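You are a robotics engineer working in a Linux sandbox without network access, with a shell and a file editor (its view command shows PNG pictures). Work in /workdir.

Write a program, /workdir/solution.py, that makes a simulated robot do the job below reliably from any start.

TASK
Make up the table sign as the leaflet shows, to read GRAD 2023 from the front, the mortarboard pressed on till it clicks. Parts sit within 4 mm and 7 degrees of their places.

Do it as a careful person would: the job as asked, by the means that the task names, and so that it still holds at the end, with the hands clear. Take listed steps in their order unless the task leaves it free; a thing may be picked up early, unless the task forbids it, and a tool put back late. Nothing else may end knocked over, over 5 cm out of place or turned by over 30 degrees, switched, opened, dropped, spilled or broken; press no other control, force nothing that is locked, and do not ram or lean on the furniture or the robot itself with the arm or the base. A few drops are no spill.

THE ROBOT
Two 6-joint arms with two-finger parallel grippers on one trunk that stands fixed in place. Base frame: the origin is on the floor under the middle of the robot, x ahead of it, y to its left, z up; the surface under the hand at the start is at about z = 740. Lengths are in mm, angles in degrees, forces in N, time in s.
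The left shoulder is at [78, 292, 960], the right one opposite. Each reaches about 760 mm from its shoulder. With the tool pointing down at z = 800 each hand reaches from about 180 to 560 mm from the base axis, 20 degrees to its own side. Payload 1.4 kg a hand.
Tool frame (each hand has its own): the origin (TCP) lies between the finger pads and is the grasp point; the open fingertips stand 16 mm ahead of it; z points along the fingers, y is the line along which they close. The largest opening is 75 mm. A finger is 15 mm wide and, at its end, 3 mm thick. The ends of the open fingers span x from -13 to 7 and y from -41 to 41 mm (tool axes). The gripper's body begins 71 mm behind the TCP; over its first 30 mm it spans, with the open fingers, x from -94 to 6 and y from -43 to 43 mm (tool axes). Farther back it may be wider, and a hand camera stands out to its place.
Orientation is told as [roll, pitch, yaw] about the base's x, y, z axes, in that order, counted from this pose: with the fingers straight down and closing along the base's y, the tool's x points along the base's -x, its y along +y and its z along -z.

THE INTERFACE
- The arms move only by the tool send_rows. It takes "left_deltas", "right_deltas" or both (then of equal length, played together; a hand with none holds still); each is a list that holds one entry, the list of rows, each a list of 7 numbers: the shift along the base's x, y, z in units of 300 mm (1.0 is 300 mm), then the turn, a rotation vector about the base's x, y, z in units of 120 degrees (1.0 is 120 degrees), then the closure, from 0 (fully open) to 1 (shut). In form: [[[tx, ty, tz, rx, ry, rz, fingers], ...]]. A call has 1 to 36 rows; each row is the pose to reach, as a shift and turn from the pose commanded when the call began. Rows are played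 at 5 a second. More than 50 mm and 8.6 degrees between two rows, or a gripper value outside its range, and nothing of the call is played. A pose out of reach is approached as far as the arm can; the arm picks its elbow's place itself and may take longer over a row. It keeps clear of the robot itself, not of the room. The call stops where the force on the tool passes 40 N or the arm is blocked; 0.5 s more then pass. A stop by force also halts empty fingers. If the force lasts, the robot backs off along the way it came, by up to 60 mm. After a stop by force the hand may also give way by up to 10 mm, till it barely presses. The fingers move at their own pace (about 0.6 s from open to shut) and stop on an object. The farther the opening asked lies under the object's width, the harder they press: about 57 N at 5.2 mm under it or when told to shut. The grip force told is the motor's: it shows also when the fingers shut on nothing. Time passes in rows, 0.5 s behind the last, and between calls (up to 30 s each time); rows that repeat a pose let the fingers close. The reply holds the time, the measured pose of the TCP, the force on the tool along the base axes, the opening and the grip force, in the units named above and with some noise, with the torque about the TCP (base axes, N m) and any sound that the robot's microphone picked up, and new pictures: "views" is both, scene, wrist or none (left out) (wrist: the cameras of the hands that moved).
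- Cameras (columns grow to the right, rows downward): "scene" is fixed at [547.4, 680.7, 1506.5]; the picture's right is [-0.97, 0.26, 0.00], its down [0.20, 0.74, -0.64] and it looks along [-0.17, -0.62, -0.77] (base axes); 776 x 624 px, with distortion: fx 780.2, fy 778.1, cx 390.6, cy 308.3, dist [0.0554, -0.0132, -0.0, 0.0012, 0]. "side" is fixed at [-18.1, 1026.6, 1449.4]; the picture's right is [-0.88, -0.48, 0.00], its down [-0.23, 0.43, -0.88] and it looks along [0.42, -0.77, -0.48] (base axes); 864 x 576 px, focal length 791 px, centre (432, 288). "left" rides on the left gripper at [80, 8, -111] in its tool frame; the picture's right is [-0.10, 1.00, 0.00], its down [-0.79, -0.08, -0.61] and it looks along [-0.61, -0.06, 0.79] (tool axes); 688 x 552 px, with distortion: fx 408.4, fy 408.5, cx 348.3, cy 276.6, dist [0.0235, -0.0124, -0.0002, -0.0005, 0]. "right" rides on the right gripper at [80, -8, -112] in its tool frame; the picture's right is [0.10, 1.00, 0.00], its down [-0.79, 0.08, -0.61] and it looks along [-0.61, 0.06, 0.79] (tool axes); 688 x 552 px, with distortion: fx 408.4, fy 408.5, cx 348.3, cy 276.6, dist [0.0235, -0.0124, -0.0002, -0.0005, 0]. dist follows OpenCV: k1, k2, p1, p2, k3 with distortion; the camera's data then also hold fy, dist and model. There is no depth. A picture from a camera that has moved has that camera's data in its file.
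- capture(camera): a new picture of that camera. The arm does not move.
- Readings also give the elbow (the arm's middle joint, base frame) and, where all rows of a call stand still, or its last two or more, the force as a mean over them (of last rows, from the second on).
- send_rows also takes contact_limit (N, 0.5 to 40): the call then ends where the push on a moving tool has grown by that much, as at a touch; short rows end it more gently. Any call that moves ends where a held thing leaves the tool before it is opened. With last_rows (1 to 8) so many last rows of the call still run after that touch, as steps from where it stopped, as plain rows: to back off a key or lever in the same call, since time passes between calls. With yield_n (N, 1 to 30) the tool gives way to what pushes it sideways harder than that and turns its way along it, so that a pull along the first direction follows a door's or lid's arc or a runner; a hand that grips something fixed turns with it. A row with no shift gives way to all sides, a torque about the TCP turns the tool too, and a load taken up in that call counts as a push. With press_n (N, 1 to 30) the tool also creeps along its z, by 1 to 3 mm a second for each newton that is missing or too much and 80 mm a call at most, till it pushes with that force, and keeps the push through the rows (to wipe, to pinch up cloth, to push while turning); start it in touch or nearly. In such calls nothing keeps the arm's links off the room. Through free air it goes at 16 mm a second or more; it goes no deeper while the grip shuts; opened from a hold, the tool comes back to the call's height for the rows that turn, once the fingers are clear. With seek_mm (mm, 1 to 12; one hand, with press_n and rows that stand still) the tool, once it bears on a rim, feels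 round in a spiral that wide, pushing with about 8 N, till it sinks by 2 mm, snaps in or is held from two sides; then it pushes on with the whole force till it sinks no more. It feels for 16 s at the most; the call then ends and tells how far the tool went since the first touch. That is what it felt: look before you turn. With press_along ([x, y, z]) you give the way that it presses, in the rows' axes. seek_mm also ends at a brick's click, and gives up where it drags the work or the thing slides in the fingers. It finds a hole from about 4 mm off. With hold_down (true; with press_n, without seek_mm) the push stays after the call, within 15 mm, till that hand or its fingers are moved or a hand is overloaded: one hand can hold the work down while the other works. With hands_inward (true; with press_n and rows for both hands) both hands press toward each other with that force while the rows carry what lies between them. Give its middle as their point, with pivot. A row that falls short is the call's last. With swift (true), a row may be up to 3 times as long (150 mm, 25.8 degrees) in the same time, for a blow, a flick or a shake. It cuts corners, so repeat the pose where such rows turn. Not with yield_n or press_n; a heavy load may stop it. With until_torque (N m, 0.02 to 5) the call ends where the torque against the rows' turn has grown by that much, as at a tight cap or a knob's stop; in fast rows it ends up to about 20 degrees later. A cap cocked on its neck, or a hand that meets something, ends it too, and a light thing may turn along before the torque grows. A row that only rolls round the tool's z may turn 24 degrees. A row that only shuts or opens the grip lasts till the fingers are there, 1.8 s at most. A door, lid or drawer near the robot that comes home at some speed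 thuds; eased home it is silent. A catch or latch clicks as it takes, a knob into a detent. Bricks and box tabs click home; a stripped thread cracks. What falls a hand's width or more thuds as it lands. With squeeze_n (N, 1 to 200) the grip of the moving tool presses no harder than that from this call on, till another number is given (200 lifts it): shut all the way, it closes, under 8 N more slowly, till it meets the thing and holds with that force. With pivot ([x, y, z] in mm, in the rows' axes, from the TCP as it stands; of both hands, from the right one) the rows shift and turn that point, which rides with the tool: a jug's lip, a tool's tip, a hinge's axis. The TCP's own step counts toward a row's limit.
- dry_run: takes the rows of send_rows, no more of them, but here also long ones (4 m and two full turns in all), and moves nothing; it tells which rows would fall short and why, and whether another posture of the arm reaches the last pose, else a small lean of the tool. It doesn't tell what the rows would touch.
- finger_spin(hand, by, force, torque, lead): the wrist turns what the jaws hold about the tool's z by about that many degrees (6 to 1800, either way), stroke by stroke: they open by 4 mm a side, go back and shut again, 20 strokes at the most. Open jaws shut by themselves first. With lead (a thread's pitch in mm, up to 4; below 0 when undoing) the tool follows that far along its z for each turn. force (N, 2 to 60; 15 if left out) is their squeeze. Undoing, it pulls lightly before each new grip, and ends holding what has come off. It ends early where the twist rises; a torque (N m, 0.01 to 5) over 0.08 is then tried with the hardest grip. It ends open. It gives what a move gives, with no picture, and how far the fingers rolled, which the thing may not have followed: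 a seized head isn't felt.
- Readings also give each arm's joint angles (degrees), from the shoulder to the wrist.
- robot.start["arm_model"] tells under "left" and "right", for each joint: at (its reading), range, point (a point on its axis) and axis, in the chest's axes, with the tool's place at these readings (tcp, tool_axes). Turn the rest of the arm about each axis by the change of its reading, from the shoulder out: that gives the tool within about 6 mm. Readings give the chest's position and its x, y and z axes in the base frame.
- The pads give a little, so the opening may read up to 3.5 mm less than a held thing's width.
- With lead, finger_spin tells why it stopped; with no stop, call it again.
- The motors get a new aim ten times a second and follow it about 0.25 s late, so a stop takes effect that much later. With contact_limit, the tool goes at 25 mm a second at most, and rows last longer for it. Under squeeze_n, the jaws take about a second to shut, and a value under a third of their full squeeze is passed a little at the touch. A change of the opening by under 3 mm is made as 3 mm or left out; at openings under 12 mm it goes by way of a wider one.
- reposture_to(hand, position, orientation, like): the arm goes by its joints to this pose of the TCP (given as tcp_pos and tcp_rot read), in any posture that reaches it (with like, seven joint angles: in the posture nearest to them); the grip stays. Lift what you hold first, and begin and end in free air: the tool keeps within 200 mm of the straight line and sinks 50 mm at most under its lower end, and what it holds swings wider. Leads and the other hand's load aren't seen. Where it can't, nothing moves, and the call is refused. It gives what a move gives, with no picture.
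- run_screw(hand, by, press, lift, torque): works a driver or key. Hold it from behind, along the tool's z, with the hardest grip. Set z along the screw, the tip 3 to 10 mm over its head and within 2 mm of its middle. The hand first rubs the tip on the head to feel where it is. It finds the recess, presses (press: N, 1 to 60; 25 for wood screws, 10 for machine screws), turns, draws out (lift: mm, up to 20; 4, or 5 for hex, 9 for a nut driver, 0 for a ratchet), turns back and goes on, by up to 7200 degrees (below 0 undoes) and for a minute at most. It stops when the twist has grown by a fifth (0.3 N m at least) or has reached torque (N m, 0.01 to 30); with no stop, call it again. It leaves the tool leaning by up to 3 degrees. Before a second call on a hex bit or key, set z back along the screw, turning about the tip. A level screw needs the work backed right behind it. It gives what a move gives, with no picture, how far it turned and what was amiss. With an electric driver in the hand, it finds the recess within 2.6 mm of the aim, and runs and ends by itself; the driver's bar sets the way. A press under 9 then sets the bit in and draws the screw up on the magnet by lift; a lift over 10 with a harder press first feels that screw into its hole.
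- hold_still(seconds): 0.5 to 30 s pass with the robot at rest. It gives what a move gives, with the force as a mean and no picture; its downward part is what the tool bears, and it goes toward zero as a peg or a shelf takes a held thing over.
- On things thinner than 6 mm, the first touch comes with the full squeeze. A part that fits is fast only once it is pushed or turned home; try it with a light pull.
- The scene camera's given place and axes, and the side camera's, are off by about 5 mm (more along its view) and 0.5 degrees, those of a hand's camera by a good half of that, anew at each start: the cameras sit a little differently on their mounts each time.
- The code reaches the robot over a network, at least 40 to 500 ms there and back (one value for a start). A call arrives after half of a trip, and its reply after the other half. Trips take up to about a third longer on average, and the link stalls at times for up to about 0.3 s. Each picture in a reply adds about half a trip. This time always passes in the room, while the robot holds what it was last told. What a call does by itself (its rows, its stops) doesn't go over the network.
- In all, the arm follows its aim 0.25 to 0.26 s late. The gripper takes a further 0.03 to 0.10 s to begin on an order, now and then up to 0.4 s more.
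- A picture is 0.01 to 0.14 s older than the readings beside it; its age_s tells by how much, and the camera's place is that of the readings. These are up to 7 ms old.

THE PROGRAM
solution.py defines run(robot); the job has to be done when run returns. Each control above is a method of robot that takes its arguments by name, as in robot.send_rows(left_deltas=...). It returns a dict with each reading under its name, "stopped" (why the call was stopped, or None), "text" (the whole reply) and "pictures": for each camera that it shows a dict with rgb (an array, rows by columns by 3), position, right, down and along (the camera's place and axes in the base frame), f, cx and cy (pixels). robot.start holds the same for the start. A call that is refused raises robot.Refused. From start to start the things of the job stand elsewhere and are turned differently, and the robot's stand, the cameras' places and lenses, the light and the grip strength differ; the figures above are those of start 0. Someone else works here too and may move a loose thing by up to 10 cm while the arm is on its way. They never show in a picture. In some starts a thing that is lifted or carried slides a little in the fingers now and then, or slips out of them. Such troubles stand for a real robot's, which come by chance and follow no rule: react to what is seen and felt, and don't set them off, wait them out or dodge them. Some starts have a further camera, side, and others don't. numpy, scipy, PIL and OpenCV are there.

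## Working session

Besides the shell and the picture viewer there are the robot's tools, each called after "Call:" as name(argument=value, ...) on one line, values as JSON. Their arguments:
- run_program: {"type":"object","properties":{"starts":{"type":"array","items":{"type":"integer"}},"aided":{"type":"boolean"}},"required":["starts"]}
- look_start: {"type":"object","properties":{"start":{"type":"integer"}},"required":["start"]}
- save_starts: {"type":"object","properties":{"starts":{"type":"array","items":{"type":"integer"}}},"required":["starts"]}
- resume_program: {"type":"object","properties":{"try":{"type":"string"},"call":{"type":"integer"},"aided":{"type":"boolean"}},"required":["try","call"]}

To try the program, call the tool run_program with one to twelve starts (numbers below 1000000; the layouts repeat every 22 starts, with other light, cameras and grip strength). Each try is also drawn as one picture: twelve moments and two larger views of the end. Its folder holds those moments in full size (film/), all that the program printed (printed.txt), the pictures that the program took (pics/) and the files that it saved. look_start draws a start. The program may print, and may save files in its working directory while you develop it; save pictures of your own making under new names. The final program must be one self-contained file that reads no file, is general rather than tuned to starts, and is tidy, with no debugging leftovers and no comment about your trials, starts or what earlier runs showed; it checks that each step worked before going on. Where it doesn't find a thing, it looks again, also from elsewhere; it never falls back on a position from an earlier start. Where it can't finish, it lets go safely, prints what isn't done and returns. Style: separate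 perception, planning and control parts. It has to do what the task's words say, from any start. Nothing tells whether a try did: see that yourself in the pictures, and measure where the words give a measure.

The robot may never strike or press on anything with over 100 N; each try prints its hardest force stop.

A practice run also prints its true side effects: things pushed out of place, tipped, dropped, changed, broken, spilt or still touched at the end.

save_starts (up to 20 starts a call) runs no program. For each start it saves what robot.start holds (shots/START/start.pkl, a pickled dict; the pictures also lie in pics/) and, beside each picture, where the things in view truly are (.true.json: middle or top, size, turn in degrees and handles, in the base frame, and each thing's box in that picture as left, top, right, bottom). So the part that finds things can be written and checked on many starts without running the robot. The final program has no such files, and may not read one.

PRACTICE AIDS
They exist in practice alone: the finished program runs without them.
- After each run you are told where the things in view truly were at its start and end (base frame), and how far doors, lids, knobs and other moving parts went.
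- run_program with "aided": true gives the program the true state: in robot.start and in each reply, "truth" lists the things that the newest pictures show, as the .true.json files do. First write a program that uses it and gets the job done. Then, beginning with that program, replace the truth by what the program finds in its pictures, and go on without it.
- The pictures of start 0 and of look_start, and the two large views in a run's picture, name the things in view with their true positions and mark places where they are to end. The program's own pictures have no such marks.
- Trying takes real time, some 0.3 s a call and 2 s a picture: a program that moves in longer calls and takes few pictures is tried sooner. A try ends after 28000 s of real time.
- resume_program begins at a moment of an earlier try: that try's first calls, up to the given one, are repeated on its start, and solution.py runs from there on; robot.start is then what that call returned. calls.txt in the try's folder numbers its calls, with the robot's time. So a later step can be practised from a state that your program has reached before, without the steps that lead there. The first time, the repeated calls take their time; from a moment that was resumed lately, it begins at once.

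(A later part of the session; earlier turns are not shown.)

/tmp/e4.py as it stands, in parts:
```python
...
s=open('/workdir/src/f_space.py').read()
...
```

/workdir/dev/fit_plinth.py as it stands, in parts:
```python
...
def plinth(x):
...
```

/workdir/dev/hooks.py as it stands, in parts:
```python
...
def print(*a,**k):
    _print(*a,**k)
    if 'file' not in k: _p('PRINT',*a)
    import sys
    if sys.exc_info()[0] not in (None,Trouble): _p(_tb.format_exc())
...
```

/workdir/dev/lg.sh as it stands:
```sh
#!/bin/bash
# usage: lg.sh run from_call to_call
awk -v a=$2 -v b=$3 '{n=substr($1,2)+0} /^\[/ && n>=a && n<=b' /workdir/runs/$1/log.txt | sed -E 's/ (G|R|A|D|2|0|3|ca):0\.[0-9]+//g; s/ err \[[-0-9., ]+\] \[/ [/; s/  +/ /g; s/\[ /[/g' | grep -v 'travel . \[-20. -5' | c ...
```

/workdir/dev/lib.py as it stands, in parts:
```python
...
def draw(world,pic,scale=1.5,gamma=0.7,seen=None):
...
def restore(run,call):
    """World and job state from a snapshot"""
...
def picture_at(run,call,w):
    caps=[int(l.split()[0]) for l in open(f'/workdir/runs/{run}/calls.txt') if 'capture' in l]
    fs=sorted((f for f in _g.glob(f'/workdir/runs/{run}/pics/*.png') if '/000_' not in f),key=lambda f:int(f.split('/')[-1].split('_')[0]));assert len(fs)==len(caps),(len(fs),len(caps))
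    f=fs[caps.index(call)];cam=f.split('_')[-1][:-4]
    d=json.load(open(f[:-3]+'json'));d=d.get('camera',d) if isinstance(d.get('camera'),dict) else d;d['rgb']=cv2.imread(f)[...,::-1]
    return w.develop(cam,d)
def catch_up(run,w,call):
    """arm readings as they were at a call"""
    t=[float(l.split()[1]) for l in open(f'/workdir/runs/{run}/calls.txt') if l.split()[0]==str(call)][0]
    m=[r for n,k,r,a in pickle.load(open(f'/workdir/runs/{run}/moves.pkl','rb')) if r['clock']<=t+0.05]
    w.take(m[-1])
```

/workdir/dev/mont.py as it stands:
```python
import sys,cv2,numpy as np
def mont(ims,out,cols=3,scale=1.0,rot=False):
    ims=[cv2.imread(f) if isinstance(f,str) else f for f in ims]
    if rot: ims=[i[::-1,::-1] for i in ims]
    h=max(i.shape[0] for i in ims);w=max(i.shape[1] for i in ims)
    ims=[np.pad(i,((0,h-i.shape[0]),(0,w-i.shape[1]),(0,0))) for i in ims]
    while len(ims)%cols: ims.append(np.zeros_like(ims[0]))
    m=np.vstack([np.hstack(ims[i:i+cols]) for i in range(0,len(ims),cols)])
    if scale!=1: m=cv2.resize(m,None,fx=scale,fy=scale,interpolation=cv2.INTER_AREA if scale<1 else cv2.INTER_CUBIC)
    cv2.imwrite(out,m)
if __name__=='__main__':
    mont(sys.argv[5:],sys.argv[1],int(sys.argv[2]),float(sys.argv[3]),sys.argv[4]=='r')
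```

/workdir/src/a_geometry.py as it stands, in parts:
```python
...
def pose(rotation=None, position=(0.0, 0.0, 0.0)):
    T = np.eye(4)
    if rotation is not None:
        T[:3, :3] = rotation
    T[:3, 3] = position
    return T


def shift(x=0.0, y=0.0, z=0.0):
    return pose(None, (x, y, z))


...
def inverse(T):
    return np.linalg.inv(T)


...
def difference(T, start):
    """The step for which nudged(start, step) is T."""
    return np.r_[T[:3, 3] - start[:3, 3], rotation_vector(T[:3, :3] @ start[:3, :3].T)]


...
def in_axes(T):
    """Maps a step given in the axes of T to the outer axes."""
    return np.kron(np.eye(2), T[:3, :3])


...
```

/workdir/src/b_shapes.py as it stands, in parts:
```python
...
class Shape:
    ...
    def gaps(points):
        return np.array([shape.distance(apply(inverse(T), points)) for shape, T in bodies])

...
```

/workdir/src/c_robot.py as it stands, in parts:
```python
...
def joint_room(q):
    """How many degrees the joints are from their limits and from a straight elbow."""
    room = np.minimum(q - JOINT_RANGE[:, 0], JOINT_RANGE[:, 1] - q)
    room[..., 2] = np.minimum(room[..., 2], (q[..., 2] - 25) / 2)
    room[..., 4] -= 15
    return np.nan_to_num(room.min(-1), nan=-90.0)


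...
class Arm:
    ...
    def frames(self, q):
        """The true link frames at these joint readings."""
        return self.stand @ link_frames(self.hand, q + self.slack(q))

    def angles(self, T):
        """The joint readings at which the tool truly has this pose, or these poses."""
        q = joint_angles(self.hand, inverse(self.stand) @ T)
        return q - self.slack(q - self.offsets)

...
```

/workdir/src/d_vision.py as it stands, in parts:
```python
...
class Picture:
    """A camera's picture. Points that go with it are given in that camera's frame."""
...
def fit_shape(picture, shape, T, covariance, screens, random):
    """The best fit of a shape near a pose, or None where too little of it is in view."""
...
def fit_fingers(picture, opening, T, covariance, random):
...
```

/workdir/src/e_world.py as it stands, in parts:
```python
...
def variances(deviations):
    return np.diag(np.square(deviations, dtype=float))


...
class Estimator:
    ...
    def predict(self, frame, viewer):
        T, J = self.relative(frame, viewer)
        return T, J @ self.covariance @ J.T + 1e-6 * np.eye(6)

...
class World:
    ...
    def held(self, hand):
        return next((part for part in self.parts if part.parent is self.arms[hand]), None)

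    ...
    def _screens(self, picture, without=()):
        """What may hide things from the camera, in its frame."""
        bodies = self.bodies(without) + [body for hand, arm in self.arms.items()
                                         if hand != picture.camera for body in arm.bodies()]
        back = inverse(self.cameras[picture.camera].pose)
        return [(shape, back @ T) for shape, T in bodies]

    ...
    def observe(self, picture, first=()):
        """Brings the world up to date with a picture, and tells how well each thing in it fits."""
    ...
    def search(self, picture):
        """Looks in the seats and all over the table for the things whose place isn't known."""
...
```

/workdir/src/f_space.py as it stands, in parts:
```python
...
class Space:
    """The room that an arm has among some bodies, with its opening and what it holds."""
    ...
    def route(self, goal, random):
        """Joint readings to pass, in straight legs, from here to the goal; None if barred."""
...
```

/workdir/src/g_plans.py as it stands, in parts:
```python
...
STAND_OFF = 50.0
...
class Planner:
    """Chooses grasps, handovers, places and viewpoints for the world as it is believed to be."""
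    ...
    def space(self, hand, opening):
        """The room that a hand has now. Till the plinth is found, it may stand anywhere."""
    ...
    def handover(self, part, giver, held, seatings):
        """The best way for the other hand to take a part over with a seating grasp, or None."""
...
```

View /tmp/m.png

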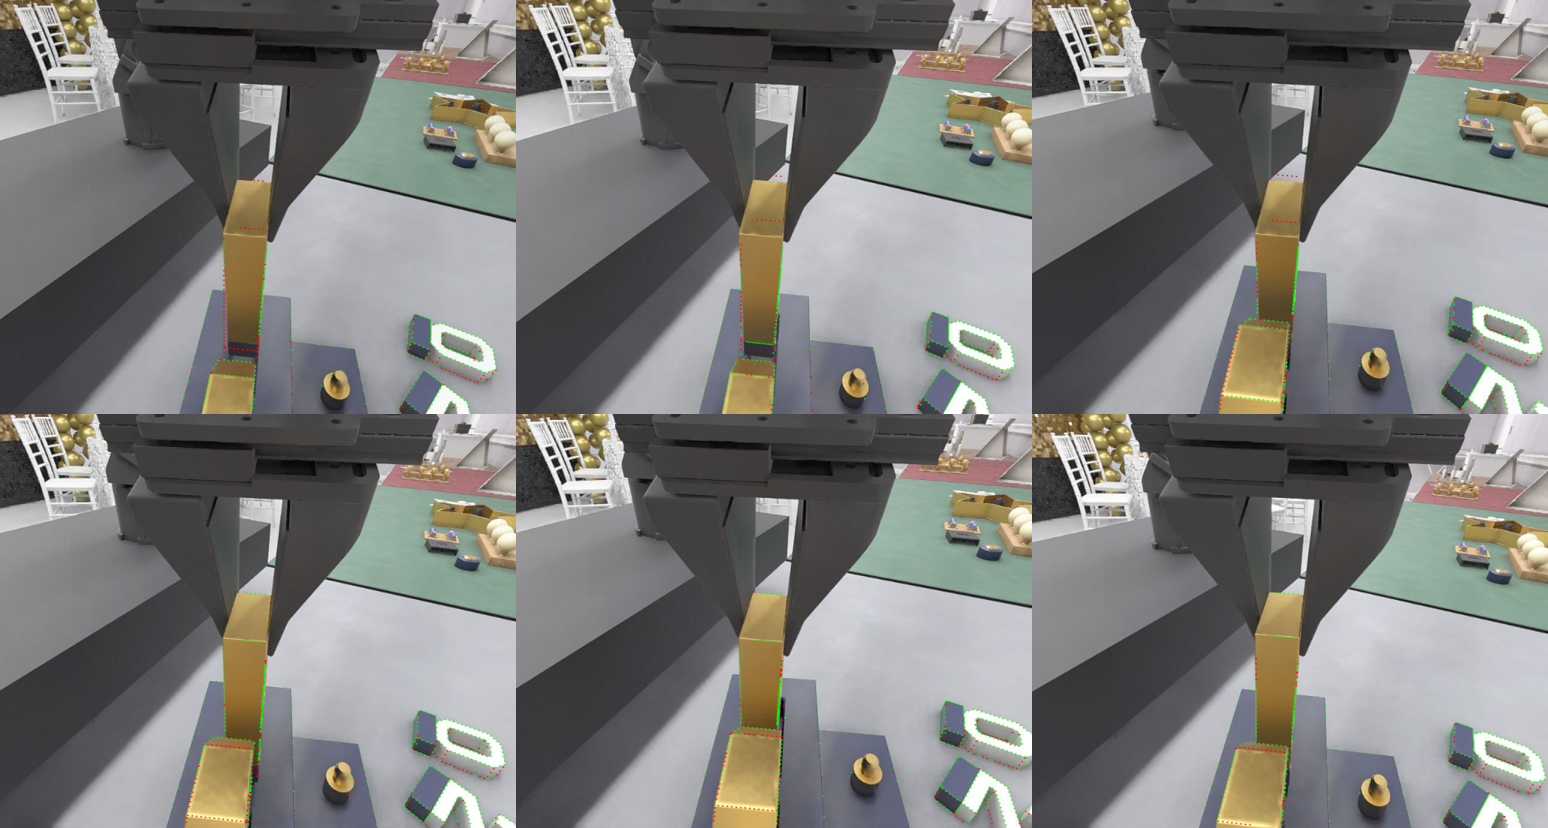

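View /tmp/m2.png

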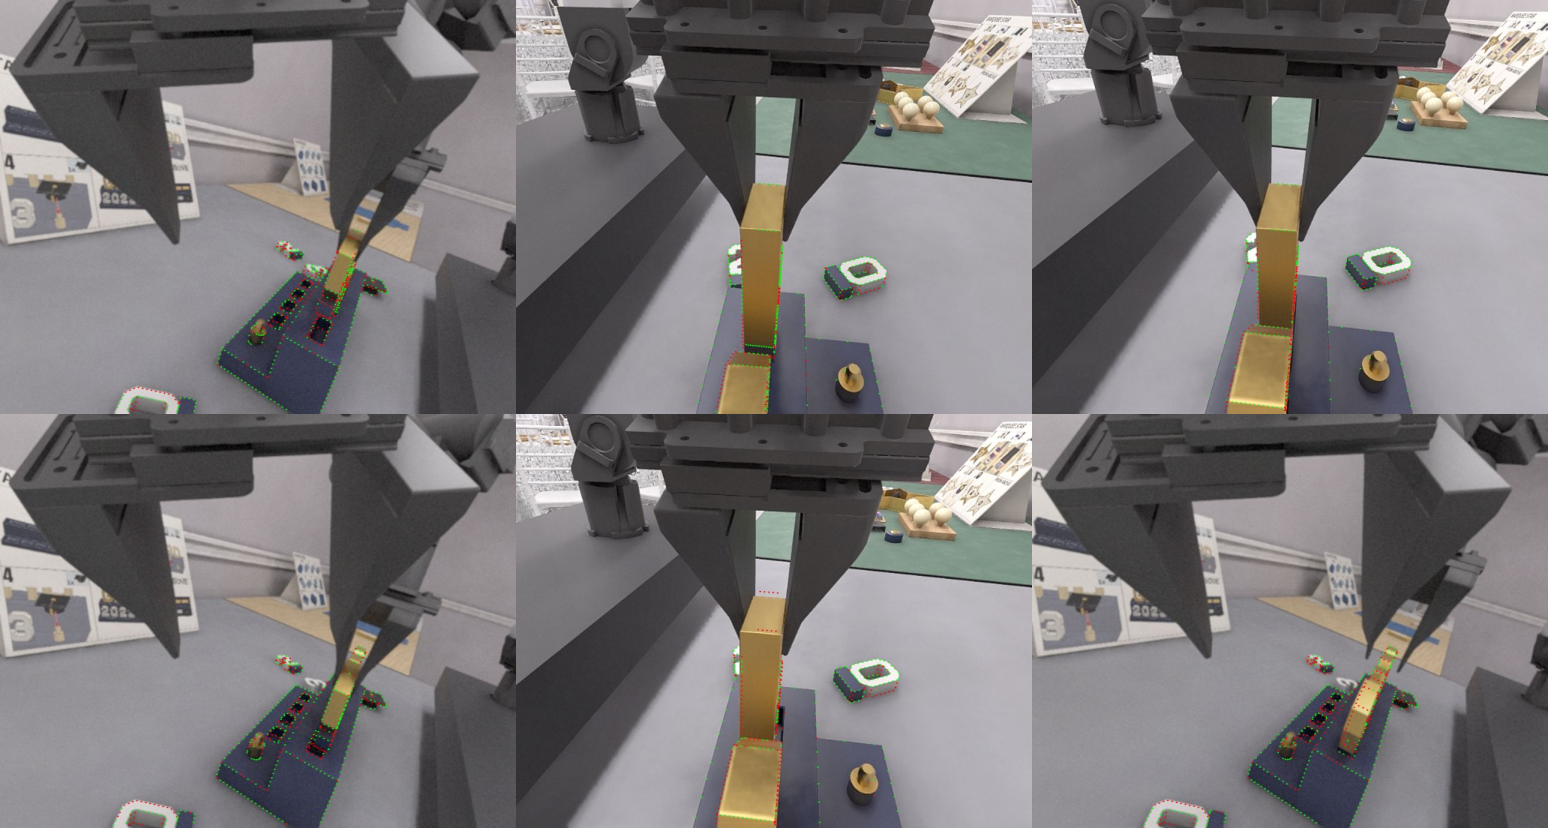

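```bash
cd /workdir; cat dev/lib.py; ls runs/028_start218 | grep -v '^o' | tr '\n' ' '; ls runs/028_start218/pics | head -8; python3 - <<'E'
import glob,re,numpy as np
rows=[]
for d in sorted(glob.glob('/workdir/runs/02[268]_*')):
    try: L=open(d+'/log.txt').read().split('\n')
    except: continue
    for i,l in enumerate(L):
        if ' SEAT ' in l: kind=l.split()[3]
        m=re.search(r'glide . 55.0 err',l)
        if m and i>0 and 'glide' in L[i-1] and any('INSERT' in x for x in L[max(i-22,0):i]) and 'pic' in L[i+1] and 'seat' in L[i+1]:
            e=np.array(re.search(r'err \[(.*?)\]',L[i-1]).group(1).split(),float)
            rows.append((np.hypot(*e[:2]),e[2],d[-12:],kind,l.split()[0]))
a=np.array([r[:2] for r in rows]);print(len(a),np.percentile(a,[1,10,50,90,99],axis=0))
for r in sorted(rows,key=lambda r:-r[1])[:14]: print(r)
for r in sorted(rows,key=lambda r:-r[0])[:10]: print(r)
E
```

```text
import glob as _g,os as _o
_o.environ.setdefault('OPENBLAS_NUM_THREADS','1')
for _f in sorted(_g.glob('/workdir/src/*.py')): exec(compile(open(_f).read(),_f,'exec'))
import sys,pickle,json,time
sys.path.insert(0,'/workdir/dev')
from mont import mont
np.set_printoptions(precision=2,suppress=True,linewidth=220)
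KIND={'sign plinth':'plinth','mortarboard':'cap','g-shaped letter':'G','r-shaped letter':'R','a-shaped letter':'A','d-shaped letter':'D','two-shaped numeral':'2','zero-shaped numeral':'0','three-shaped numeral':'3'}
def true_things(s):
    out={}
    for f in _g.glob(f'/workdir/shots/{s}/pics/*.true.json'):
        for t in json.load(open(f))['things']:
            if t['name'] not in KIND: continue
            k=KIND[t['name']];sh=shape_of(k);x,y=t['centre'][:2];T=sh.resting(rot_z(t['yaw'])@sh.rests[0],x,y)
            if k=='cap': T=T@shift(0,2,0)
            out[k,x,y]=(k,T)
    return list(out.values())
def draw(world,pic,scale=1.5,gamma=0.7,seen=None):
    im=(255*(pic.rgb[...,::-1]/255.)**gamma).astype(np.uint8);im[pic.screen>0,2]//=2
    im=cv2.resize(im,None,fx=scale,fy=scale,interpolation=cv2.INTER_CUBIC)
    back=inverse(world.cameras[pic.camera].pose)
    def dot(p,c): cv2.circle(im,tuple(np.round(((p+0.5)*scale-0.5)*16).astype(int)),10,c,-1,cv2.LINE_AA,4)
    for t in world.things:
        if not t.known: continue
        T=back@t.pose;o=visible_outline(pic,t.shape,T,world._screens(pic,[t]))
        if len(o.points)==0: continue
        px,n,_=project_outline(pic,o,T);off,w=nearest_edges(pic,px,n,1.5)
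        for p,ok in zip(px,(w>0)&(abs(off)<0.8)): dot(p,(0,255,0) if ok else (0,0,255))
    if world.leaflet.known:
        P=apply(back@world.leaflet.pose@rot_y(30),shell((0,-210,0),(0,210,297),6));P=P[pic.shows(P)]
        L=apply(inverse(back@world.leaflet.pose@rot_y(30)),P);P=P[(abs(L[:,1])>209)|(L[:,2]<1)|(L[:,2]>296)]
        for p in pic.project(P): dot(p,(255,0,255))
    return im
def restore(run,call):
    """World and job state from a snapshot"""
    st,cov,rig,grasp,cams,npic=pickle.load(open(f'/workdir/runs/{run}/s{call:04d}.pkl','rb'))
    n=run.split('start')[1];n=n if _o.path.exists(f'/workdir/shots/{n}') else 0;s=pickle.load(open(f'/workdir/shots/{n}/start.pkl','rb'));s['pictures']={c:s['pictures'][c] for c in cams}
    global CAMERAS;keep=CAMERAS;CAMERAS=cams
    w=World(s);CAMERAS=keep;o=list(w.arms.values())+w.things+[w.leaflet]+list(w.cameras.values())
    for x,d in zip(o,st): x.__dict__.update({k:(o[v] if k=='parent' and v is not None else v) for k,v in d.items()})
    for t in w.things: t.handled=getattr(t,'tumbled',t.handled)
    w.filter.covariance=cov;w.grasp=grasp and Grasp(*grasp);return w
def picture_at(run,call,w):
    caps=[int(l.split()[0]) for l in open(f'/workdir/runs/{run}/calls.txt') if 'capture' in l]
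    fs=sorted((f for f in _g.glob(f'/workdir/runs/{run}/pics/*.png') if '/000_' not in f),key=lambda f:int(f.split('/')[-1].split('_')[0]));assert len(fs)==len(caps),(len(fs),len(caps))
    f=fs[caps.index(call)];cam=f.split('_')[-1][:-4]
    d=json.load(open(f[:-3]+'json'));d=d.get('camera',d) if isinstance(d.get('camera'),dict) else d;d['rgb']=cv2.imread(f)[...,::-1]
    return w.develop(cam,d)
def catch_up(run,w,call):
    """arm readings as they were at a call"""
    t=[float(l.split()[1]) for l in open(f'/workdir/runs/{run}/calls.txt') if l.split()[0]==str(call)][0]
    m=[r for n,k,r,a in pickle.load(open(f'/workdir/runs/{run}/moves.pkl','rb')) if r['clock']<=t+0.05]
    w.take(m[-1])
calls.txt film film.png log.txt moves.pkl pics printed.txt s0000.pkl s0022.pkl s0030.pkl s0041.pkl s0055.pkl s0059.pkl s0074.pkl s0079.pkl s0088.pkl s0102.pkl s0107.pkl s0121.pkl s0126.pkl s0137.pkl s0150.pkl s0155.pkl s0166.pkl s0171.pkl s0185.pkl s0198.pkl s0202.pkl s0204.pkl s0206.pkl s0208.pkl s0210.pkl s0220.pkl s0233.pkl s0248.pkl s0262.pkl s0276.pkl s0280.pkl s0289.pkl s0302.pkl s0306.pkl s0317.pkl s0322.pkl s0332.pkl s0345.pkl s0349.pkl s0362.pkl s0367.pkl s0376.pkl s0389.pkl s0394.pkl s0404.pkl s0409.pkl s0419.pkl s0432.pkl s0437.pkl s0448.pkl s0453.pkl s0463.pkl s0468.pkl s0472.pkl s0481.pkl s0484.pkl s0502.pkl solution.py 000_left.json
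000_left.png
000_right.json
000_right.png
000_scene.json
000_scene.png
000_side.json
000_side.png
268 [[0.067      0.4       ]
 [0.2        0.8       ]
 [0.4472136  1.4       ]
 [0.85203945 2.23      ]
 [1.84754005 4.426     ]]
(np.float64(7.316419889536139), np.float64(9.2), '028_start217', 'D', '[262')
(np.float64(8.077747210701755), np.float64(7.5), '028_start218', 'D', '[274')
(np.float64(1.1), np.float64(5.9), '026_start129', '2', '[290')
(np.float64(0.6), np.float64(3.7), '026_start203', '2', '[286')
(np.float64(0.223606797749979), np.float64(3.1), '022_start130', '0', '[304')
(np.float64(0.5), np.float64(3.0), '026_start203', '0', '[330')
(np.float64(0.447213595499958), np.float64(2.9), '022_start111', '3', '[414')
(np.float64(0.9219544457292888), np.float64(2.9), '022_start141', '2', '[265')
(np.float64(0.31622776601683794), np.float64(2.9), '026_start141', '2', '[275')
(np.float64(0.6403124237432849), np.float64(2.9), '026_start204', '0', '[308')
(np.float64(0.5), np.float64(2.7), '022_start130', 'D', '[198')
(np.float64(0.8602325267042626), np.float64(2.7), '028_start216', '2', '[396')
(np.float64(0.4242640687119285), np.float64(2.5), '026_start201', '0', '[335')
(np.float64(0.41231056256176607), np.float64(2.5), '028_start212', '0', '[298')
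(np.float64(8.077747210701755), np.float64(7.5), '028_start218', 'D', '[274')
(np.float64(7.316419889536139), np.float64(9.2), '028_start217', 'D', '[262')
(np.float64(2.1470910553583886), np.float64(1.1), '028_start214', '3', '[418')
(np.float64(1.7), np.float64(0.1), '026_start205', 'A', '[178')
(np.float64(1.61245154965971), np.float64(1.9), '028_start211', 'D', '[266')
(np.float64(1.118033988749895), np.float64(1.6), '026_start209', 'D', '[250')
(np.float64(1.104536101718726), np.float64(0.9), '026_start204', '2', '[370')
(np.float64(1.1), np.float64(5.9), '026_start129', '2', '[290')
(np.float64(1.0816653826391969), np.float64(1.5), '028_start218', 'G', '[72')
(np.float64(1.063014581273465), np.float64(0.9), '028_start221', 'D', '[242')
```

```bash
cd /workdir; cat > /tmp/t1.py <<'E'
exec(open('/workdir/dev/lib.py').read())
def go(run,snap,calls,out):
    w=restore(run,snap);D=w.held('right') or w.held('left');l0=D.local.copy();ims=[]
    for c in calls:
        catch_up(run,w,c);pic=picture_at(run,c,w);cam=w.cameras[pic.camera];arm=w.arms[pic.camera]
        T,cov=w.filter.predict(D,cam);ax=in_axes(inverse(cam.local))
        best=None
        for k in range(4):
            f=fit_shape(pic,D.shape,T,ax@variances((1.5,1.5,1.5,1,2,1))@ax.T,w._screens(pic,[D]),w.random)
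            if best is None or f.score>best.score: best=f
        p2=Picture(pic.camera,dict(rgb=pic.rgb,f=pic.focal[0],fy=pic.focal[1],cx=pic.centre[0],cy=pic.centre[1],dist=pic.lens,right=X,down=Y,along=Z,position=0*X))
        ff=fit_fingers(p2,arm.opening,inverse(cam.local),ax@variances((.3,1.5,.3,.05,.05,.05))@ax.T,w.random)
        top=shift(z=75)
        print(c,pic.camera,f'{best.score:.2f}','top',difference(cam.local@best.pose@top,l0@top),'foot',difference(cam.local@best.pose,l0)[:3],'fingers',f'{ff.score:.2f}',(cam.local@ff.pose)[:3,3],'gy',arm.pose[2,:3],arm.opening)
        keep=D.local;D.local=cam.local@best.pose;ims.append(draw(w,pic,2.2)[::-1,::-1][450:1150,500:1000]);D.local=keep
    cv2.imwrite(out,np.hstack(ims))
go('028_start218',198,[198,202,206,212,214],'/tmp/a.png')
go('028_start217',234,[234,238,241,243],'/tmp/b.png')
E
python3 /tmp/t1.py
```

```text
198 right 0.98 top [-0.11  0.12  0.13  0.09  0.09  0.04] foot [-0.    0.03  0.1 ] fingers 0.71 [ 0.06 -0.15 -0.1 ] gy [ 0.82 -0.27 -0.51] 15.5
202 right 0.89 top [-0.2   0.18  0.97  0.42 -4.23 -0.31] foot [-5.45 -0.47  2.67] fingers 0.59 [ 0.02 -0.22 -0.05] gy [-0.34 -0.02 -0.94] 15.3
206 right 0.80 top [-0.18  0.41  0.94  0.63 -4.29 -0.9 ] foot [-5.51 -0.74  2.68] fingers 0.61 [ 0.02 -0.22 -0.05] gy [-0.34 -0.01 -0.94] 15.3
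212 right 0.77 top [-0.22  0.27  1.04  0.46 -4.15 -0.52] foot [-5.37 -0.52  2.72] fingers 0.60 [ 0.03 -0.22 -0.07] gy [-0.35 -0.01 -0.94] 15.3
214 right 0.88 top [ 0.06  0.37  0.95  0.33 -5.09 -0.6 ] foot [-6.28 -0.27  2.96] fingers 0.61 [ 0.05 -0.2  -0.1 ] gy [-0.35 -0.01 -0.94] 15.3
234 right 0.95 top [ 0.38  0.24  2.13  0.32  0.45 -1.36] foot [ 0.93 -0.77  1.92] fingers 0.71 [ 0.35 -0.2  -0.25] gy [ 0.82 -0.27 -0.51] 15.2
238 right 0.70 top [ 0.63 -0.93  1.84 -0.28  0.24  0.34] foot [ 0.91 -0.44  1.73] fingers 0.66 [ 0.23 -0.18 -0.22] gy [-0.34 -0.   -0.94] 15.2
241 right 0.65 top [ 0.67 -0.69  1.76  0.    0.21 -0.  ] foot [ 0.93 -0.69  1.66] fingers 0.67 [ 0.23 -0.18 -0.21] gy [-0.34 -0.   -0.94] 15.2
243 right 0.82 top [ 1.06 -0.09  1.42  0.42  0.33 -1.18] foot [ 1.46 -1.13  1.27] fingers 0.67 [ 0.21 -0.18 -0.2 ] gy [-0.34 -0.01 -0.94] 15.2
```

View /tmp/a.png

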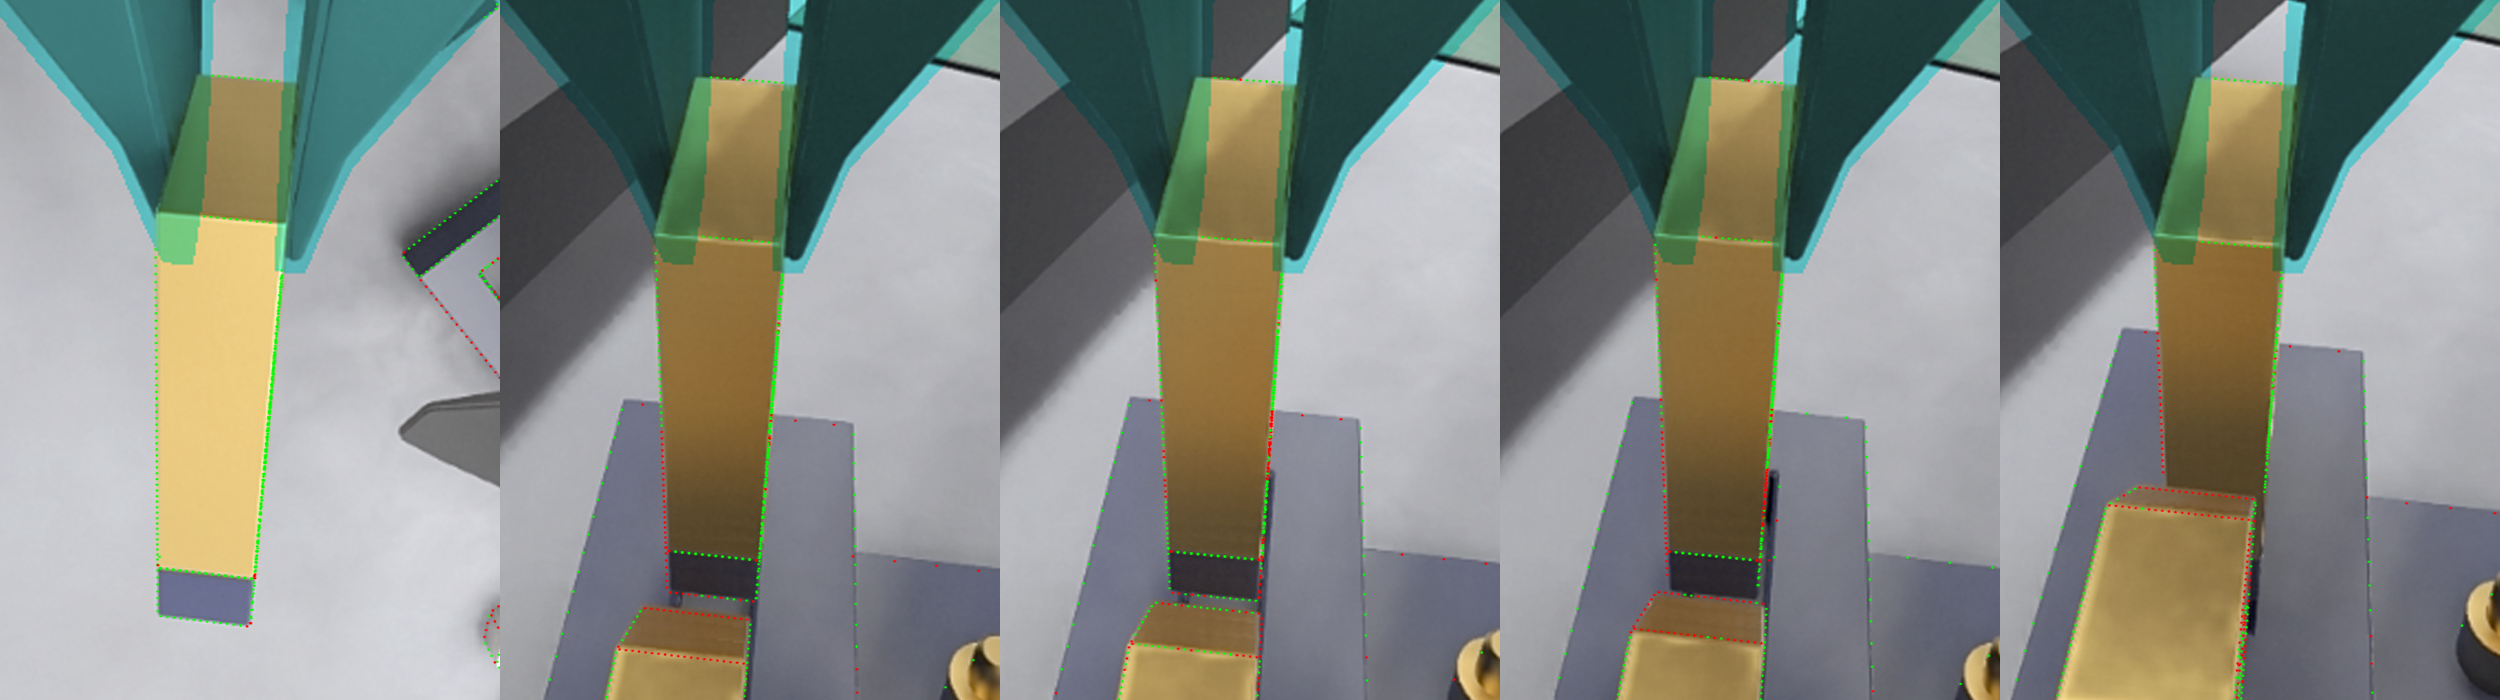

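```bash
cd /workdir; cat > dev/ins.py <<'E'
import glob,re,sys,numpy as np,collections
for d in sorted(sum((glob.glob(f'/workdir/runs/{r}_*') for r in sys.argv[1:]),[])):
    try: L=open(d+'/log.txt').read().split('\n')
    except: continue
    g=[l for l in L if 'SLIDE goal' in l];out=[];cur=None
    for i,l in enumerate(L):
        if ' SEAT ' in l: cur=[l.split()[3],None,0,0,None];out.append(cur)
        if cur and ' INSERT ' in l:
            cur[2]+=1
            if cur[1] is None:
                m=re.search(r'pic \d+ (\w)',L[i+1]);s=re.search(r'(?<!pl)\*:(0\.\d\d|1.00)',L[i+1]);cur[1]=m.group(1)+(s.group(1)[2:] if s else '--')
        if cur and 'wiggle' in l: cur[3]+=1
    print(d[-12:],re.search(r'goal (.*?@-?\d+)',g[-1]).group(1) if g else '-',' '.join(f"{k}:{w}{'/%d%s'%(n,'w'*min(x,1)) if n>1 or x else ''}" for k,w,n,x,_ in out))
E
python3 dev/ins.py 022 026 028; dev/lg.sh 028_start219 312 345 200; grep -n "edge_on" -A2 /tmp/src_022/e_world.py | head -30
```

```text
022_start111 [330. 100.]@120 G:r74 R:l82 A:r82 D:s69 2:l77 0:l77/2w 2:r82 3:s--/2w cap:r74 cap:r80
022_start117 - G:l75/1w R:l80 A:r80 D:l77 2:l81/1w 0:l74 2:s--/1w 3:s--/2w cap:l67
022_start118 [330.  40.]@-62 G:r78 R:l81 A:r74 D:l83 2:r71 0:l77/2w 2:l63 3:r65 cap:l70
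022_start125 [330.  60.]@-59 G:r66 R:l79 A:r85 D:l83/1w 2:r69 0:l75 2:r66 3:r57 cap:r64
022_start129 [330.  20.]@95 
022_start130 [350.  20.]@130 G:r80 R:l76 A:r83 D:l72/1w 2:l80/2w 0:l77 2:s-- 3:s--/1w cap:r80
022_start141 [350. -20.]@-73 G:r74 R:l84 A:r75 D:l87 2:r70/1w 0:l72 2:l74/2w 3:r70 cap:l70 cap:l68 cap:l76 cap:l71 cap:l-- cap:l60 cap:l72 cap:l66 cap:l77 cap:l79 cap:l87
022_start150 [350. 100.]@-47 G:r79 R:r77 A:r82/2w D:r78 2:r79 0:l73 2:r77/2w 3:r70/2w cap:r65
022_start153 [330.  40.]@-65 G:r80 R:l84/1w A:r78 D:l90 2:r72 0:l75/2w 2:l61/2w 3:r65 cap:r63
022_start156 [350.  40.]@-69 G:r68 R:l76 A:r76 D:l87 2:r83 0:l77/1w 2:r82 3:r66/2w cap:r67
022_start157 [350. -20.]@127 G:r78 R:r85/2w A:r85 D:l78 2:l76 0:l76/1w 2:r75 3:r61 cap:r77
/022_start65 [330. -40.]@-64 
026_start129 [330. -20.]@96 G:r68 R:l70 A:r79 D:l65 2:l-- 0:l60 2:r69 3:r60/2w cap:l66
026_start141 [350. -20.]@-73 G:r71 R:l77 A:r84 D:l78 2:r82 0:l70/1w 2:l75 3:r66 cap:r66
026_start200 [350.  40.]@-70 G:r70 R:l67/2w A:r74 D:l80 2:r77 0:l86 2:l68 3:r65 cap:r66
026_start201 [350. -20.]@128 G:r84 R:r80 A:r88/3w D:l82 2:l82 0:l77 2:s65 3:s--/1w cap:r79
026_start202 [370.   0.]@-172 G:r73 R:l72 A:r86 D:l76 2:s83 0:l78/1w 2:l80 3:s76 cap:s--
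026_start203 [350. -20.]@131 G:r81 R:l66 A:r81/2w D:l75 2:s64/2w 0:l73 2:s71 3:r69/2w cap:l--
026_start204 - G:r79 R:l58/1w A:r75 D:l71 2:s78 0:s72 2:r83/2w 3:r67 cap:l88
026_start205 - G:l79 R:l77 A:r83 D:l78 2:l76/1w 0:l87 2:s74/2w 3:r62/2w cap:l59
026_start206 [330.  40.]@-62 G:r70 R:l76 A:r73 D:l85 2:r79 0:r75 2:l64 3:r70 cap:r67
026_start207 [350. -20.]@-72 G:r62 R:l81 A:r77 D:l83 2:r71/2w 0:l67/1w 2:l69 3:r66 cap:r59
026_start208 - G:l72/2w R:l74 A:r83 D:l78 2:l81/1w 0:l79/1w 2:s-- 3:r67/1w cap:l60
026_start209 [330.  40.]@-65 G:r75 R:l-- R:l82 A:r87 D:l87 2:r81/2w 0:l71 2:l70 3:r70 cap:s67
028_start210 [350.  20.]@40 G:r83 R:l60 A:r81 D:l70 2:s74 0:s68/2w 2:r80 3:r75 cap:r55
028_start211 [330. -80.]@113 G:r74 R:l82 A:r85/1w D:s-- D:l81/2w 2:l85 0:l82 2:r83 3:r71 cap:l72
028_start212 [350. -20.]@129 G:r75 R:l73 A:r84 D:l75 2:l77 0:l69/1w 2:r69 3:r-- cap:l--
028_start213 [330.  40.]@-59 G:r74 R:l74 A:r87 D:l85 2:r70/3w 0:l61 2:r74 3:r64 cap:r57
028_start214 [330. -60.]@113 G:r81/1w R:l80 A:r87/1w D:l83 2:l76 0:l76 2:r68/2w 3:r70/2w cap:l--
028_start215 [370.  60.]@-179 G:r76 R:l73 A:r81/1w D:l79 2:r70/1w 0:l77 2:l80 3:r84/2w 3:s60/2w cap:s--
028_start216 [350. 100.]@-47 G:r80 R:r74 A:r80 D:r83 2:r81 0:s-- 2:r81 3:r73/2w cap:r68
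028_start217 [330. -20.]@96 G:r73 R:l-- R:l61 A:r86 D:l--/2w
028_start218 [330.  40.]@111 G:r77/1w R:l80 A:r80 D:s-- D:s-- D:s--/5w 2:l73 0:l79 2:r79 3:r70 cap:l57
028_start219 [330.  40.]@-65 G:r80 R:r72 A:r85 D:l84 2:r79 0:l66 2:l56/3w 3:r63 cap:r61/1w
028_start220 [350.  40.]@47 G:r79 R:l74 A:r82 D:l86 2:s72/2w 0:s74/2w 2:r83 3:r80/1w cap:r73
028_start221 [330. 100.]@120 G:r74 R:l77 A:r65/2w D:l79 2:l73 0:l74 2:r-- 2:r79 3:r58 cap:r77
[312 574] pic 128 scene pl:0.86 0.2s
[313 574] pic 129 left pl:0.89 0.2s
[314 574] pic 130 right 0.1s
[314 574] COME_DOWN 0 left x[0, -3, 8]z[-0.0, 0.98, -0.17]c-1o58 m99
[315 580] travel l [-3. 24. 118. 39. 82. 71.] [362.7 250. 815. ]
[316 580] pic 131 scene pl:0.85 0.2s
[317 580] pic 132 left 0*:0.86 0[369.9 268.9 748.1]@-20 0.1s
[318 583] glide l 35.0 err [-0.4 -0.3 -0.5 0.2 -0.2 -0.2] F [-0.1 0.1 0.8] w 58.5
[319 583] pic 133 left 0*:0.88 0[369.9 268.9 748.1]@-20 0.1s
[320 584] glide l 19.4 err [0. -1.6 0.4 -0.2 0.2 0.3] F [-0.6 0.1 0.3] w 58.5
[321 586] grip l 36.0 35.0 True moved [0.1 -0.3 -0.3 -0.1 -0.1 -0.1]
[322 588] glide l 55.0 err [-0.6 -0.2 -1.5 -0. 0.2 0.1] F [0.7 0.4 -1. ] w 35.0
[323 588] pic 134 left 0*:0.82 0held[-0.3 -0.1 0.3 -0.1 -0.2 0. ] 0.1s
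[323 588] HAND_OVER 0 y[-2, 0, 47]z[-0.17, -0.0, -0.98]c-1o30 m53
[324 597] travel l [60. 45. 88. -5. 89. -13.] [364.3 -195.6 823.5]
[325 597] pic 135 left 0*:0.69 0held[-0.2 -0. -0.1 0. 0. 0.1] 0.2s
[325 597] PRINT Trouble: no free route for the right arm
[325 597] HAND_OVER 0 y[-2, 0, 47]z[-0.17, -0.0, -0.98]c-1o30 m53
[326 599] travel l [60. 45. 88. -5. 89. -13.] [363.8 -200. 826.8]
[327 599] pic 136 left 0*:0.66 0held[-0.1 -0. 0.1 0.1 -0.3 0.1] 0.2s
[327 599] PRINT Trouble: no free route for the right arm
[327 599] HAND_OVER 0 y[-2, 0, 47]z[-0.17, -0.0, -0.98]c-1o30 m58
[328 602] travel l [60. 46. 94. -17. 69. 0.] [304.4 -228.4 824.3]
[329 602] pic 137 left 0*:0.77 0held[-0.1 -0. 0.2 0.1 -0.5 0.1] 0.1s
[329 602] PRINT Trouble: no free route for the right arm
[329 602] LAY_DOWN 0 5
[330 610] travel l [-14. 27. 112. 41. 81. 80.] [398.4 304.9 815.2]
[331 612] glide l 53.1 err [0.9 -0.1 0.7 0.1 -0.1 -0.3] F [-0.6 -0.3 1. ] w 35.0
[333 616] glide l 55.0 err [-1. -0.1 -1.6 -0. 0.1 0.6] F [0.4 -0.8 -0.8] w 58.0
[334 616] pic 138 left 0*:0.84 0[400.9 330.5 747.9]@-0 0.1s
[334 616] START_AFRESH
[335 620] SURVEY
[336 620] pic 139 scene ('NEW', ['plinth', 'G', 'R', 'A', 'D', '2', '0', '2', '3', 'cap']) 2.9s
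[337 620] pic 140 left pl:0.82 0.4s
[338 620] pic 141 right 0.1s
[338 620] GLANCE right 
[339 629] travel r [53. 20. 91. 57. 95. -48.] [332.6 -25.7 939.6]
[340 629] pic 142 right pl:0.79 0.9s
[341 629] pic 143 scene pl:0.85 0.1s
[342 635] COME_DOWN 0 left x[0, 2, 8]z[-0.0, -1.0, -0.0]c-1o58 m114
[343 642] travel l [-10. 26. 110. 42. 91. 83.] [407.3 309. 814.9]
[344 642] pic 144 scene pl:0.85 0.2s
[345 642] pic 145 left 0*:0.81 0[401.8 331.2 748. ]@180 0.2s
[345 642] confirm 0 True
335:        edge_on = thing.kind in OUTLINES and abs(unit(apply(T, thing.shape.centre)) @ T[:3, 1]) < 0.3
336-        best = None
337:        for widen in (0.05,) if edge_on else (0.1, 1, 4, 9) if persist else (0.1, 1):
338-            loose = covariance + widen * axes @ stir @ axes.T
339-            fit = fit_shape(picture, thing.shape, T, loose, screens, self.random)
--
351:            if edge_on:
352-                return 0.0
353-            self.filter.loosen(thing, "local", stir)
```

```bash
cd /workdir; sed -n 1,60p runs/028_start215/log.txt | cut -c1-200; grep -n "NEW\|LOST" runs/028_start215/log.txt | cut -c1-200
```

```text
[0 0] leaflet (array([746.8, -39.8]), np.float64(-4.4))
[0 0]    pic 1 scene    ('NEW', ['G', 'R', 'D', '2', '0'])  11.2s
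[0 0]    pic 2 left R:0.83 2:0.78 G:0.74 D:0.71   ('NEW', ['plinth', 'A', 'cap'])  1.4s
[0 0]    pic 3 right 0:0.66 G:0.70 pl:0.90   ('NEW', ['2'])  0.7s
[0 0] SURVEY
[2 19]    travel l [-20.  -5. 100.  78.  90. -20.] err [0.38, -0.05, -0.21, 0.08, 0.21, 0.52] [ 285.1  396.6 1020.6]
[4 22]    travel r [-20.  -5. 100.  78.  90. -20.] err [-0.27, 0.14, -0.3, 0.18, -0.15, -0.33] [ 284.3 -392.9 1020.9]
[5 22]    pic 4 scene R:0.77 G:0.66 A:0.75 2:0.72 0:0.57 D:0.84 pl:0.85 2:0.64     2.1s
[6 22]    pic 5 left D:0.80 2:0.77 pl:0.76 A:0.76     1.0s
[7 22]    pic 6 right 0:0.63 2:0.79 G:0.74 pl:0.85     0.7s
[7 22] GLANCE left 
[8 31]    travel l [ 30.  35.  79.  38.  92. -59.] err [-0.11, -0.6, 0.6, -0.05, 0.12, -0.35] [532.   84.9 921.6]
[9 31]    pic 7 left A:0.77 G:0.73 0:0.56 pl:0.74     1.0s
[10 31]    pic 8 scene pl:0.82 R:0.75 2:0.74 D:0.84 ca:0.70 2:0.77     1.7s
[11 38]    travel l [-20.  -5. 100.  78.  90. -20.] err [0.08, -0.56, 0.29, -0.16, -0.07, -0.06] [ 279.5  397.7 1021.6]
[11 38] GLANCE right 
[12 43]    travel r [ 40.  24.  88.  53.  94. -64.] err [-0.01, -0.72, 0.96, -0.36, 0.06, 0.22] [414.9 -72.9 927.1]
[13 43]    pic 9 right pl:0.76 D:0.82 2:0.70 ca:0.83 2:0.84     0.7s
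[14 43]    pic 10 scene R:0.78 A:0.75 2:0.72 G:0.67 D:0.84 pl:0.86 2:0.73     2.4s
[15 51]    travel r [-20.  -5. 100.  78.  90. -20.] err [-0.1, -0.36, -0.12, 0.42, 0.04, -0.36] [ 276.1 -390.7 1020.6]
[15 51] GLANCE left 
[16 54]    travel l [  8.  16.  96.  61.  93. -43.] err [0.11, 0.21, -0.27, 0.37, -0.11, 0.34] [406.1 285.9 935.1]
[17 54]    pic 11 left 2:0.86 D:0.82 R:0.78 pl:0.75 ca:0.78 A:0.78     0.5s
[18 54]    pic 12 scene R:0.75 2:0.77 ca:0.67 G:0.67 D:0.85 0:0.57 pl:0.84     2.4s
[19 60]    travel l [-20.  -5. 100.  78.  90. -20.] err [0.17, -0.47, 0.0, -0.22, 0.04, -0.16] [ 279.   397.2 1022.4]
[19 60] GLANCE right 
[20 63]    travel r [-5. 25. 89. 57. 83. 28.] err [-0.09, -0.42, 0.27, 0.32, -0.01, 0.07] [ 440.9 -295.6  918.8]
[21 63]    pic 13 right 0:0.65 G:0.82 A:0.83     1.0s
[22 63]    pic 14 scene R:0.76 A:0.74 2:0.73 G:0.65 D:0.85 0:0.59 pl:0.85 2:0.64     2.0s
[23 70]    travel r [-20.  -5. 100.  78.  90. -20.] err [0.13, 0.1, -0.37, 0.06, -0.04, 0.37] [ 279.1 -390.  1020.4]
[23 70] GLANCE left 
[24 74]    travel l [ 45.  13. 101.  56.  85.  12.] err [-0.08, -0.17, 0.4, 0.23, -0.06, 0.28] [273.8  47.2 933. ]
[25 74]    pic 15 left ca:0.89 2:0.78 A:0.75 0:0.60 G:0.74 pl:0.69     0.8s
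[26 74]    pic 16 scene pl:0.87 R:0.77 A:0.75 G:0.66 2:0.72 ca:0.71 D:0.84     1.8s
[27 80]    travel l [-20.  -5. 100.  78.  90. -20.] err [0.13, -0.12, -0.13, 0.15, 0.16, -0.13] [ 278.1  397.6 1021.5]
[27 80] GLANCE right 
[28 85]    travel r [54. 20. 94. 60. 94. -8.] err [-0.17, -0.25, -0.18, 0.09, -0.1, -0.01] [281.7 -39.  922.9]
[29 85]    pic 17 right ca:0.98 2:0.72 pl:0.82     0.2s
[30 85]    pic 18 scene R:0.78 A:0.75 2:0.72 G:0.65 D:0.84 pl:0.86 2:0.65     2.2s
[31 92]    travel r [-20.  -5. 100.  78.  90. -20.] err [-0.06, -0.52, 0.4, -0.22, -0.04, -0.11] [ 276.  -390.5 1019.4]
[31 92] GLANCE left 
[32 96]    travel l [ 19.  40.  72.  50.  99. -88.] err [-0.2, -0.21, -0.37, 0.29, -0.19, -0.23] [569.8 200.2 910.8]
[33 96]    pic 19 left R:0.85 2:0.86 pl:0.74     0.9s
[34 96]    pic 20 scene R:0.74 2:0.74 D:0.85 0:0.58 pl:0.84 G:0.63     1.4s
[35 104]    travel l [-20.  -5. 100.  78.  90. -20.] err [0.11, -0.62, 0.15, 0.07, -0.14, 0.07] [ 277.   396.2 1022. ]
[35 104] GLANCE right 
[36 108]    travel r [ 19.  30.  83.  35.  89. -80.] err [-0.05, -0.03, -0.1, 0.05, -0.05, 0.13] [ 573.  -174.5  935.7]
[37 108]    pic 21 right A:0.85 D:0.83 pl:0.79 R:0.76     1.2s
[38 108]    pic 22 scene R:0.77 A:0.76 2:0.72 G:0.66 D:0.85 0:0.57 pl:0.87 2:0.64     2.0s
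[39 116]    travel r [-20.  -5. 100.  78.  90. -20.] err [0.39, -0.55, 0.09, 0.06, 0.21, 0.34] [ 276.4 -389.  1020.9]
[39 116] GLANCE left 
[40 118]    travel l [ -6.   2. 118.  65.  98.  20.] err [0.04, 0.31, -0.53, 0.05, 0.24, 0.04] [274.5 333.9 919.7]
[41 118]    pic 23 left pl:0.96     0.3s
[42 118]    pic 24 scene R:0.77 A:0.75 2:0.72 G:0.66 D:0.84 0:0.56 2:0.78 pl:0.86     1.9s
[43 124]    travel l [-20.  -5. 100.  78.  90. -20.] err [-0.2, -0.0, 0.37, -0.17, -0.07, -0.27] [ 277.1  398.1 1018.6]
[43 124] GLANCE right 
[44 126]    travel r [-15.   7. 112.  64.  78. -21.] err [-0.01, 0.15, -0.58, 0.27, -0.02, -0.18] [ 304.2 -343.9  921.7]
[45 126]    pic 25 right 0:0.62 2:0.76 ca:0.84 G:0.73 A:0.76 pl:0.79 D:0.78     0.6s
[46 126]    pic 26 scene R:0.78 A:0.74 2:0.72 G:0.66 0:0.57 D:0.83 pl:0.87 2:0.72     1.9s
[47 131]    travel r [-20.  -5. 100.  78.  90. -20.] err [-0.04, 0.05, -0.1, 0.31, 0.1, 0.09] [ 275.8 -390.6 1019.2]
2:[0 0]    pic 1 scene    ('NEW', ['G', 'R', 'D', '2', '0'])  11.2s
3:[0 0]    pic 2 left R:0.83 2:0.78 G:0.74 D:0.71   ('NEW', ['plinth', 'A', 'cap'])  1.4s
4:[0 0]    pic 3 right 0:0.66 G:0.70 pl:0.90   ('NEW', ['2'])  0.7s
721:[603 1434]    pic 279 scene 2:0.72 3:0.61 pl:0.81   ('NEW', ['0'])  0.4s
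```

```bash
cd /workdir; cat > dev/t_own.py <<'E'
"""collect own-camera pictures at the seat with a reference in-hand pose from a good watcher"""
exec(open('/workdir/dev/lib.py').read())
import re,glob
out=[]
for d in sorted(sum((glob.glob(f'/workdir/runs/{r}_*') for r in sys.argv[1:]),[])):
    run=d.split('/')[-1];L=open(d+'/log.txt').read().split('\n')
    for i,l in enumerate(L):
        if ' INSERT ' not in l or 'cap' in l or 'WATCH_FACE' not in L[i-2]+L[i-1]: continue
        s=re.search(r'(?<!pl)\*:(0\.\d\d|1.00)',L[i+1])
        if 'scene' in L[i+1] or not s or float(s.group(1))<0.68: continue
        c=int(l[1:].split()[0]);nxt=next((x for x in L[i+3:i+9] if ' pic ' in x),None)
        w=restore(run,c);part=w.held('left') or w.held('right');hand=part.parent.hand
        catch_up(run,w,c+1);w.observe(picture_at(run,c+1,w),[w.plinth,part])
        for cc in [c+2]+([int(nxt[1:].split()[0])] if nxt else []):
            catch_up(run,w,cc);pic=picture_at(run,cc,w);w.observe(pic,[w.plinth,part])
            if not part.known: break
            cam=w.cameras[hand];T,cov=w.filter.predict(part,cam)
            back=inverse(cam.pose)
            out.append(dict(run=run,call=cc,kind=part.kind,pic={k:v for k,v in pic.__dict__.items() if k not in('gradients','tones')},T=T,cov=cov,cam=cam.local,local=part.local,others=[(t.kind,back@t.pose) for t in w.things if t.known and t is not part]))
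    print(run,len(out),flush=True)
pickle.dump(out,open('/tmp/own.pkl','wb'))
E
time python3 dev/t_own.py 026 028 2>&1 | tail -3
```

```text
028_start219 265
028_start220 277
028_start221 289
real	2m17.900s
user	2m13.565s
sys	0m3.547s
```

```bash
cd /workdir; cat > /tmp/t2.py <<'E'
exec(open('/workdir/dev/lib.py').read())
run='028_start219'
w=restore(run,325);pl=Planner(w);part=w.held('left')
seatings=pl.seatings(5,w.plinth.pose);h=pl.handover(part,'left',w.grasp._replace(local=inverse(part.local)),seatings)
arm=w.arms['right'];q=arm.angles(part.pose@h.grasp.local@shift(z=-STAND_OFF));print(q,joint_room(q),h.q,w.arms['left'].q)
sp=pl.space('right',75);print(sp.gaps(np.array([arm.q,q])),pl.space('right',30).gaps(np.array([arm.q,q])))
for b in sp.bodies:
    g=Space(arm,[b],75).gaps(np.array([q]))
    if g<40: print(b[0].low,b[0].high,g)
print(arm.frames(q)[:,:3,3]);print(w.arms['left'].frames(w.arms['left'].q)[:,:3,3])
print(pl.route('right',q,75),pl.route('right',q,30))
E
python3 /tmp/t2.py
```

```text
[ -9.82  15.07 113.66  47.63  49.48 -29.32] 32.48329419373002 [ 60.31  45.34  88.4   -4.9   89.31 -13.34] [ 60.19  45.39  88.39  -4.47  89.2  -13.42]
[ 60.   -12.01] [60.  11.6]
[-18.  -8.   0.] [18.  8. 65.] [37.36]
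[-112.  -81. -218.] [123.  81.  34.] [-12.01]
[   8.43 -231.08  889.32] [ 402.79  350.46 1243.26] [31.86]
[[  72.12 -306.95  961.52]
 [ 139.04 -318.87 1216.62]
 [ 364.74 -357.76 1110.93]
 [ 370.46 -358.65 1037.16]
 [ 357.74 -263.85  894.18]]
[[  78.43  280.46  959.32]
 [ 171.7   116.54 1144.06]
 [ 281.22  -71.68 1016.78]
 [ 308.71 -118.69  966.67]
 [ 362.72 -196.3   822.96]]
None [[ -9.82  15.07 113.66  47.63  49.48 -29.32]]
```

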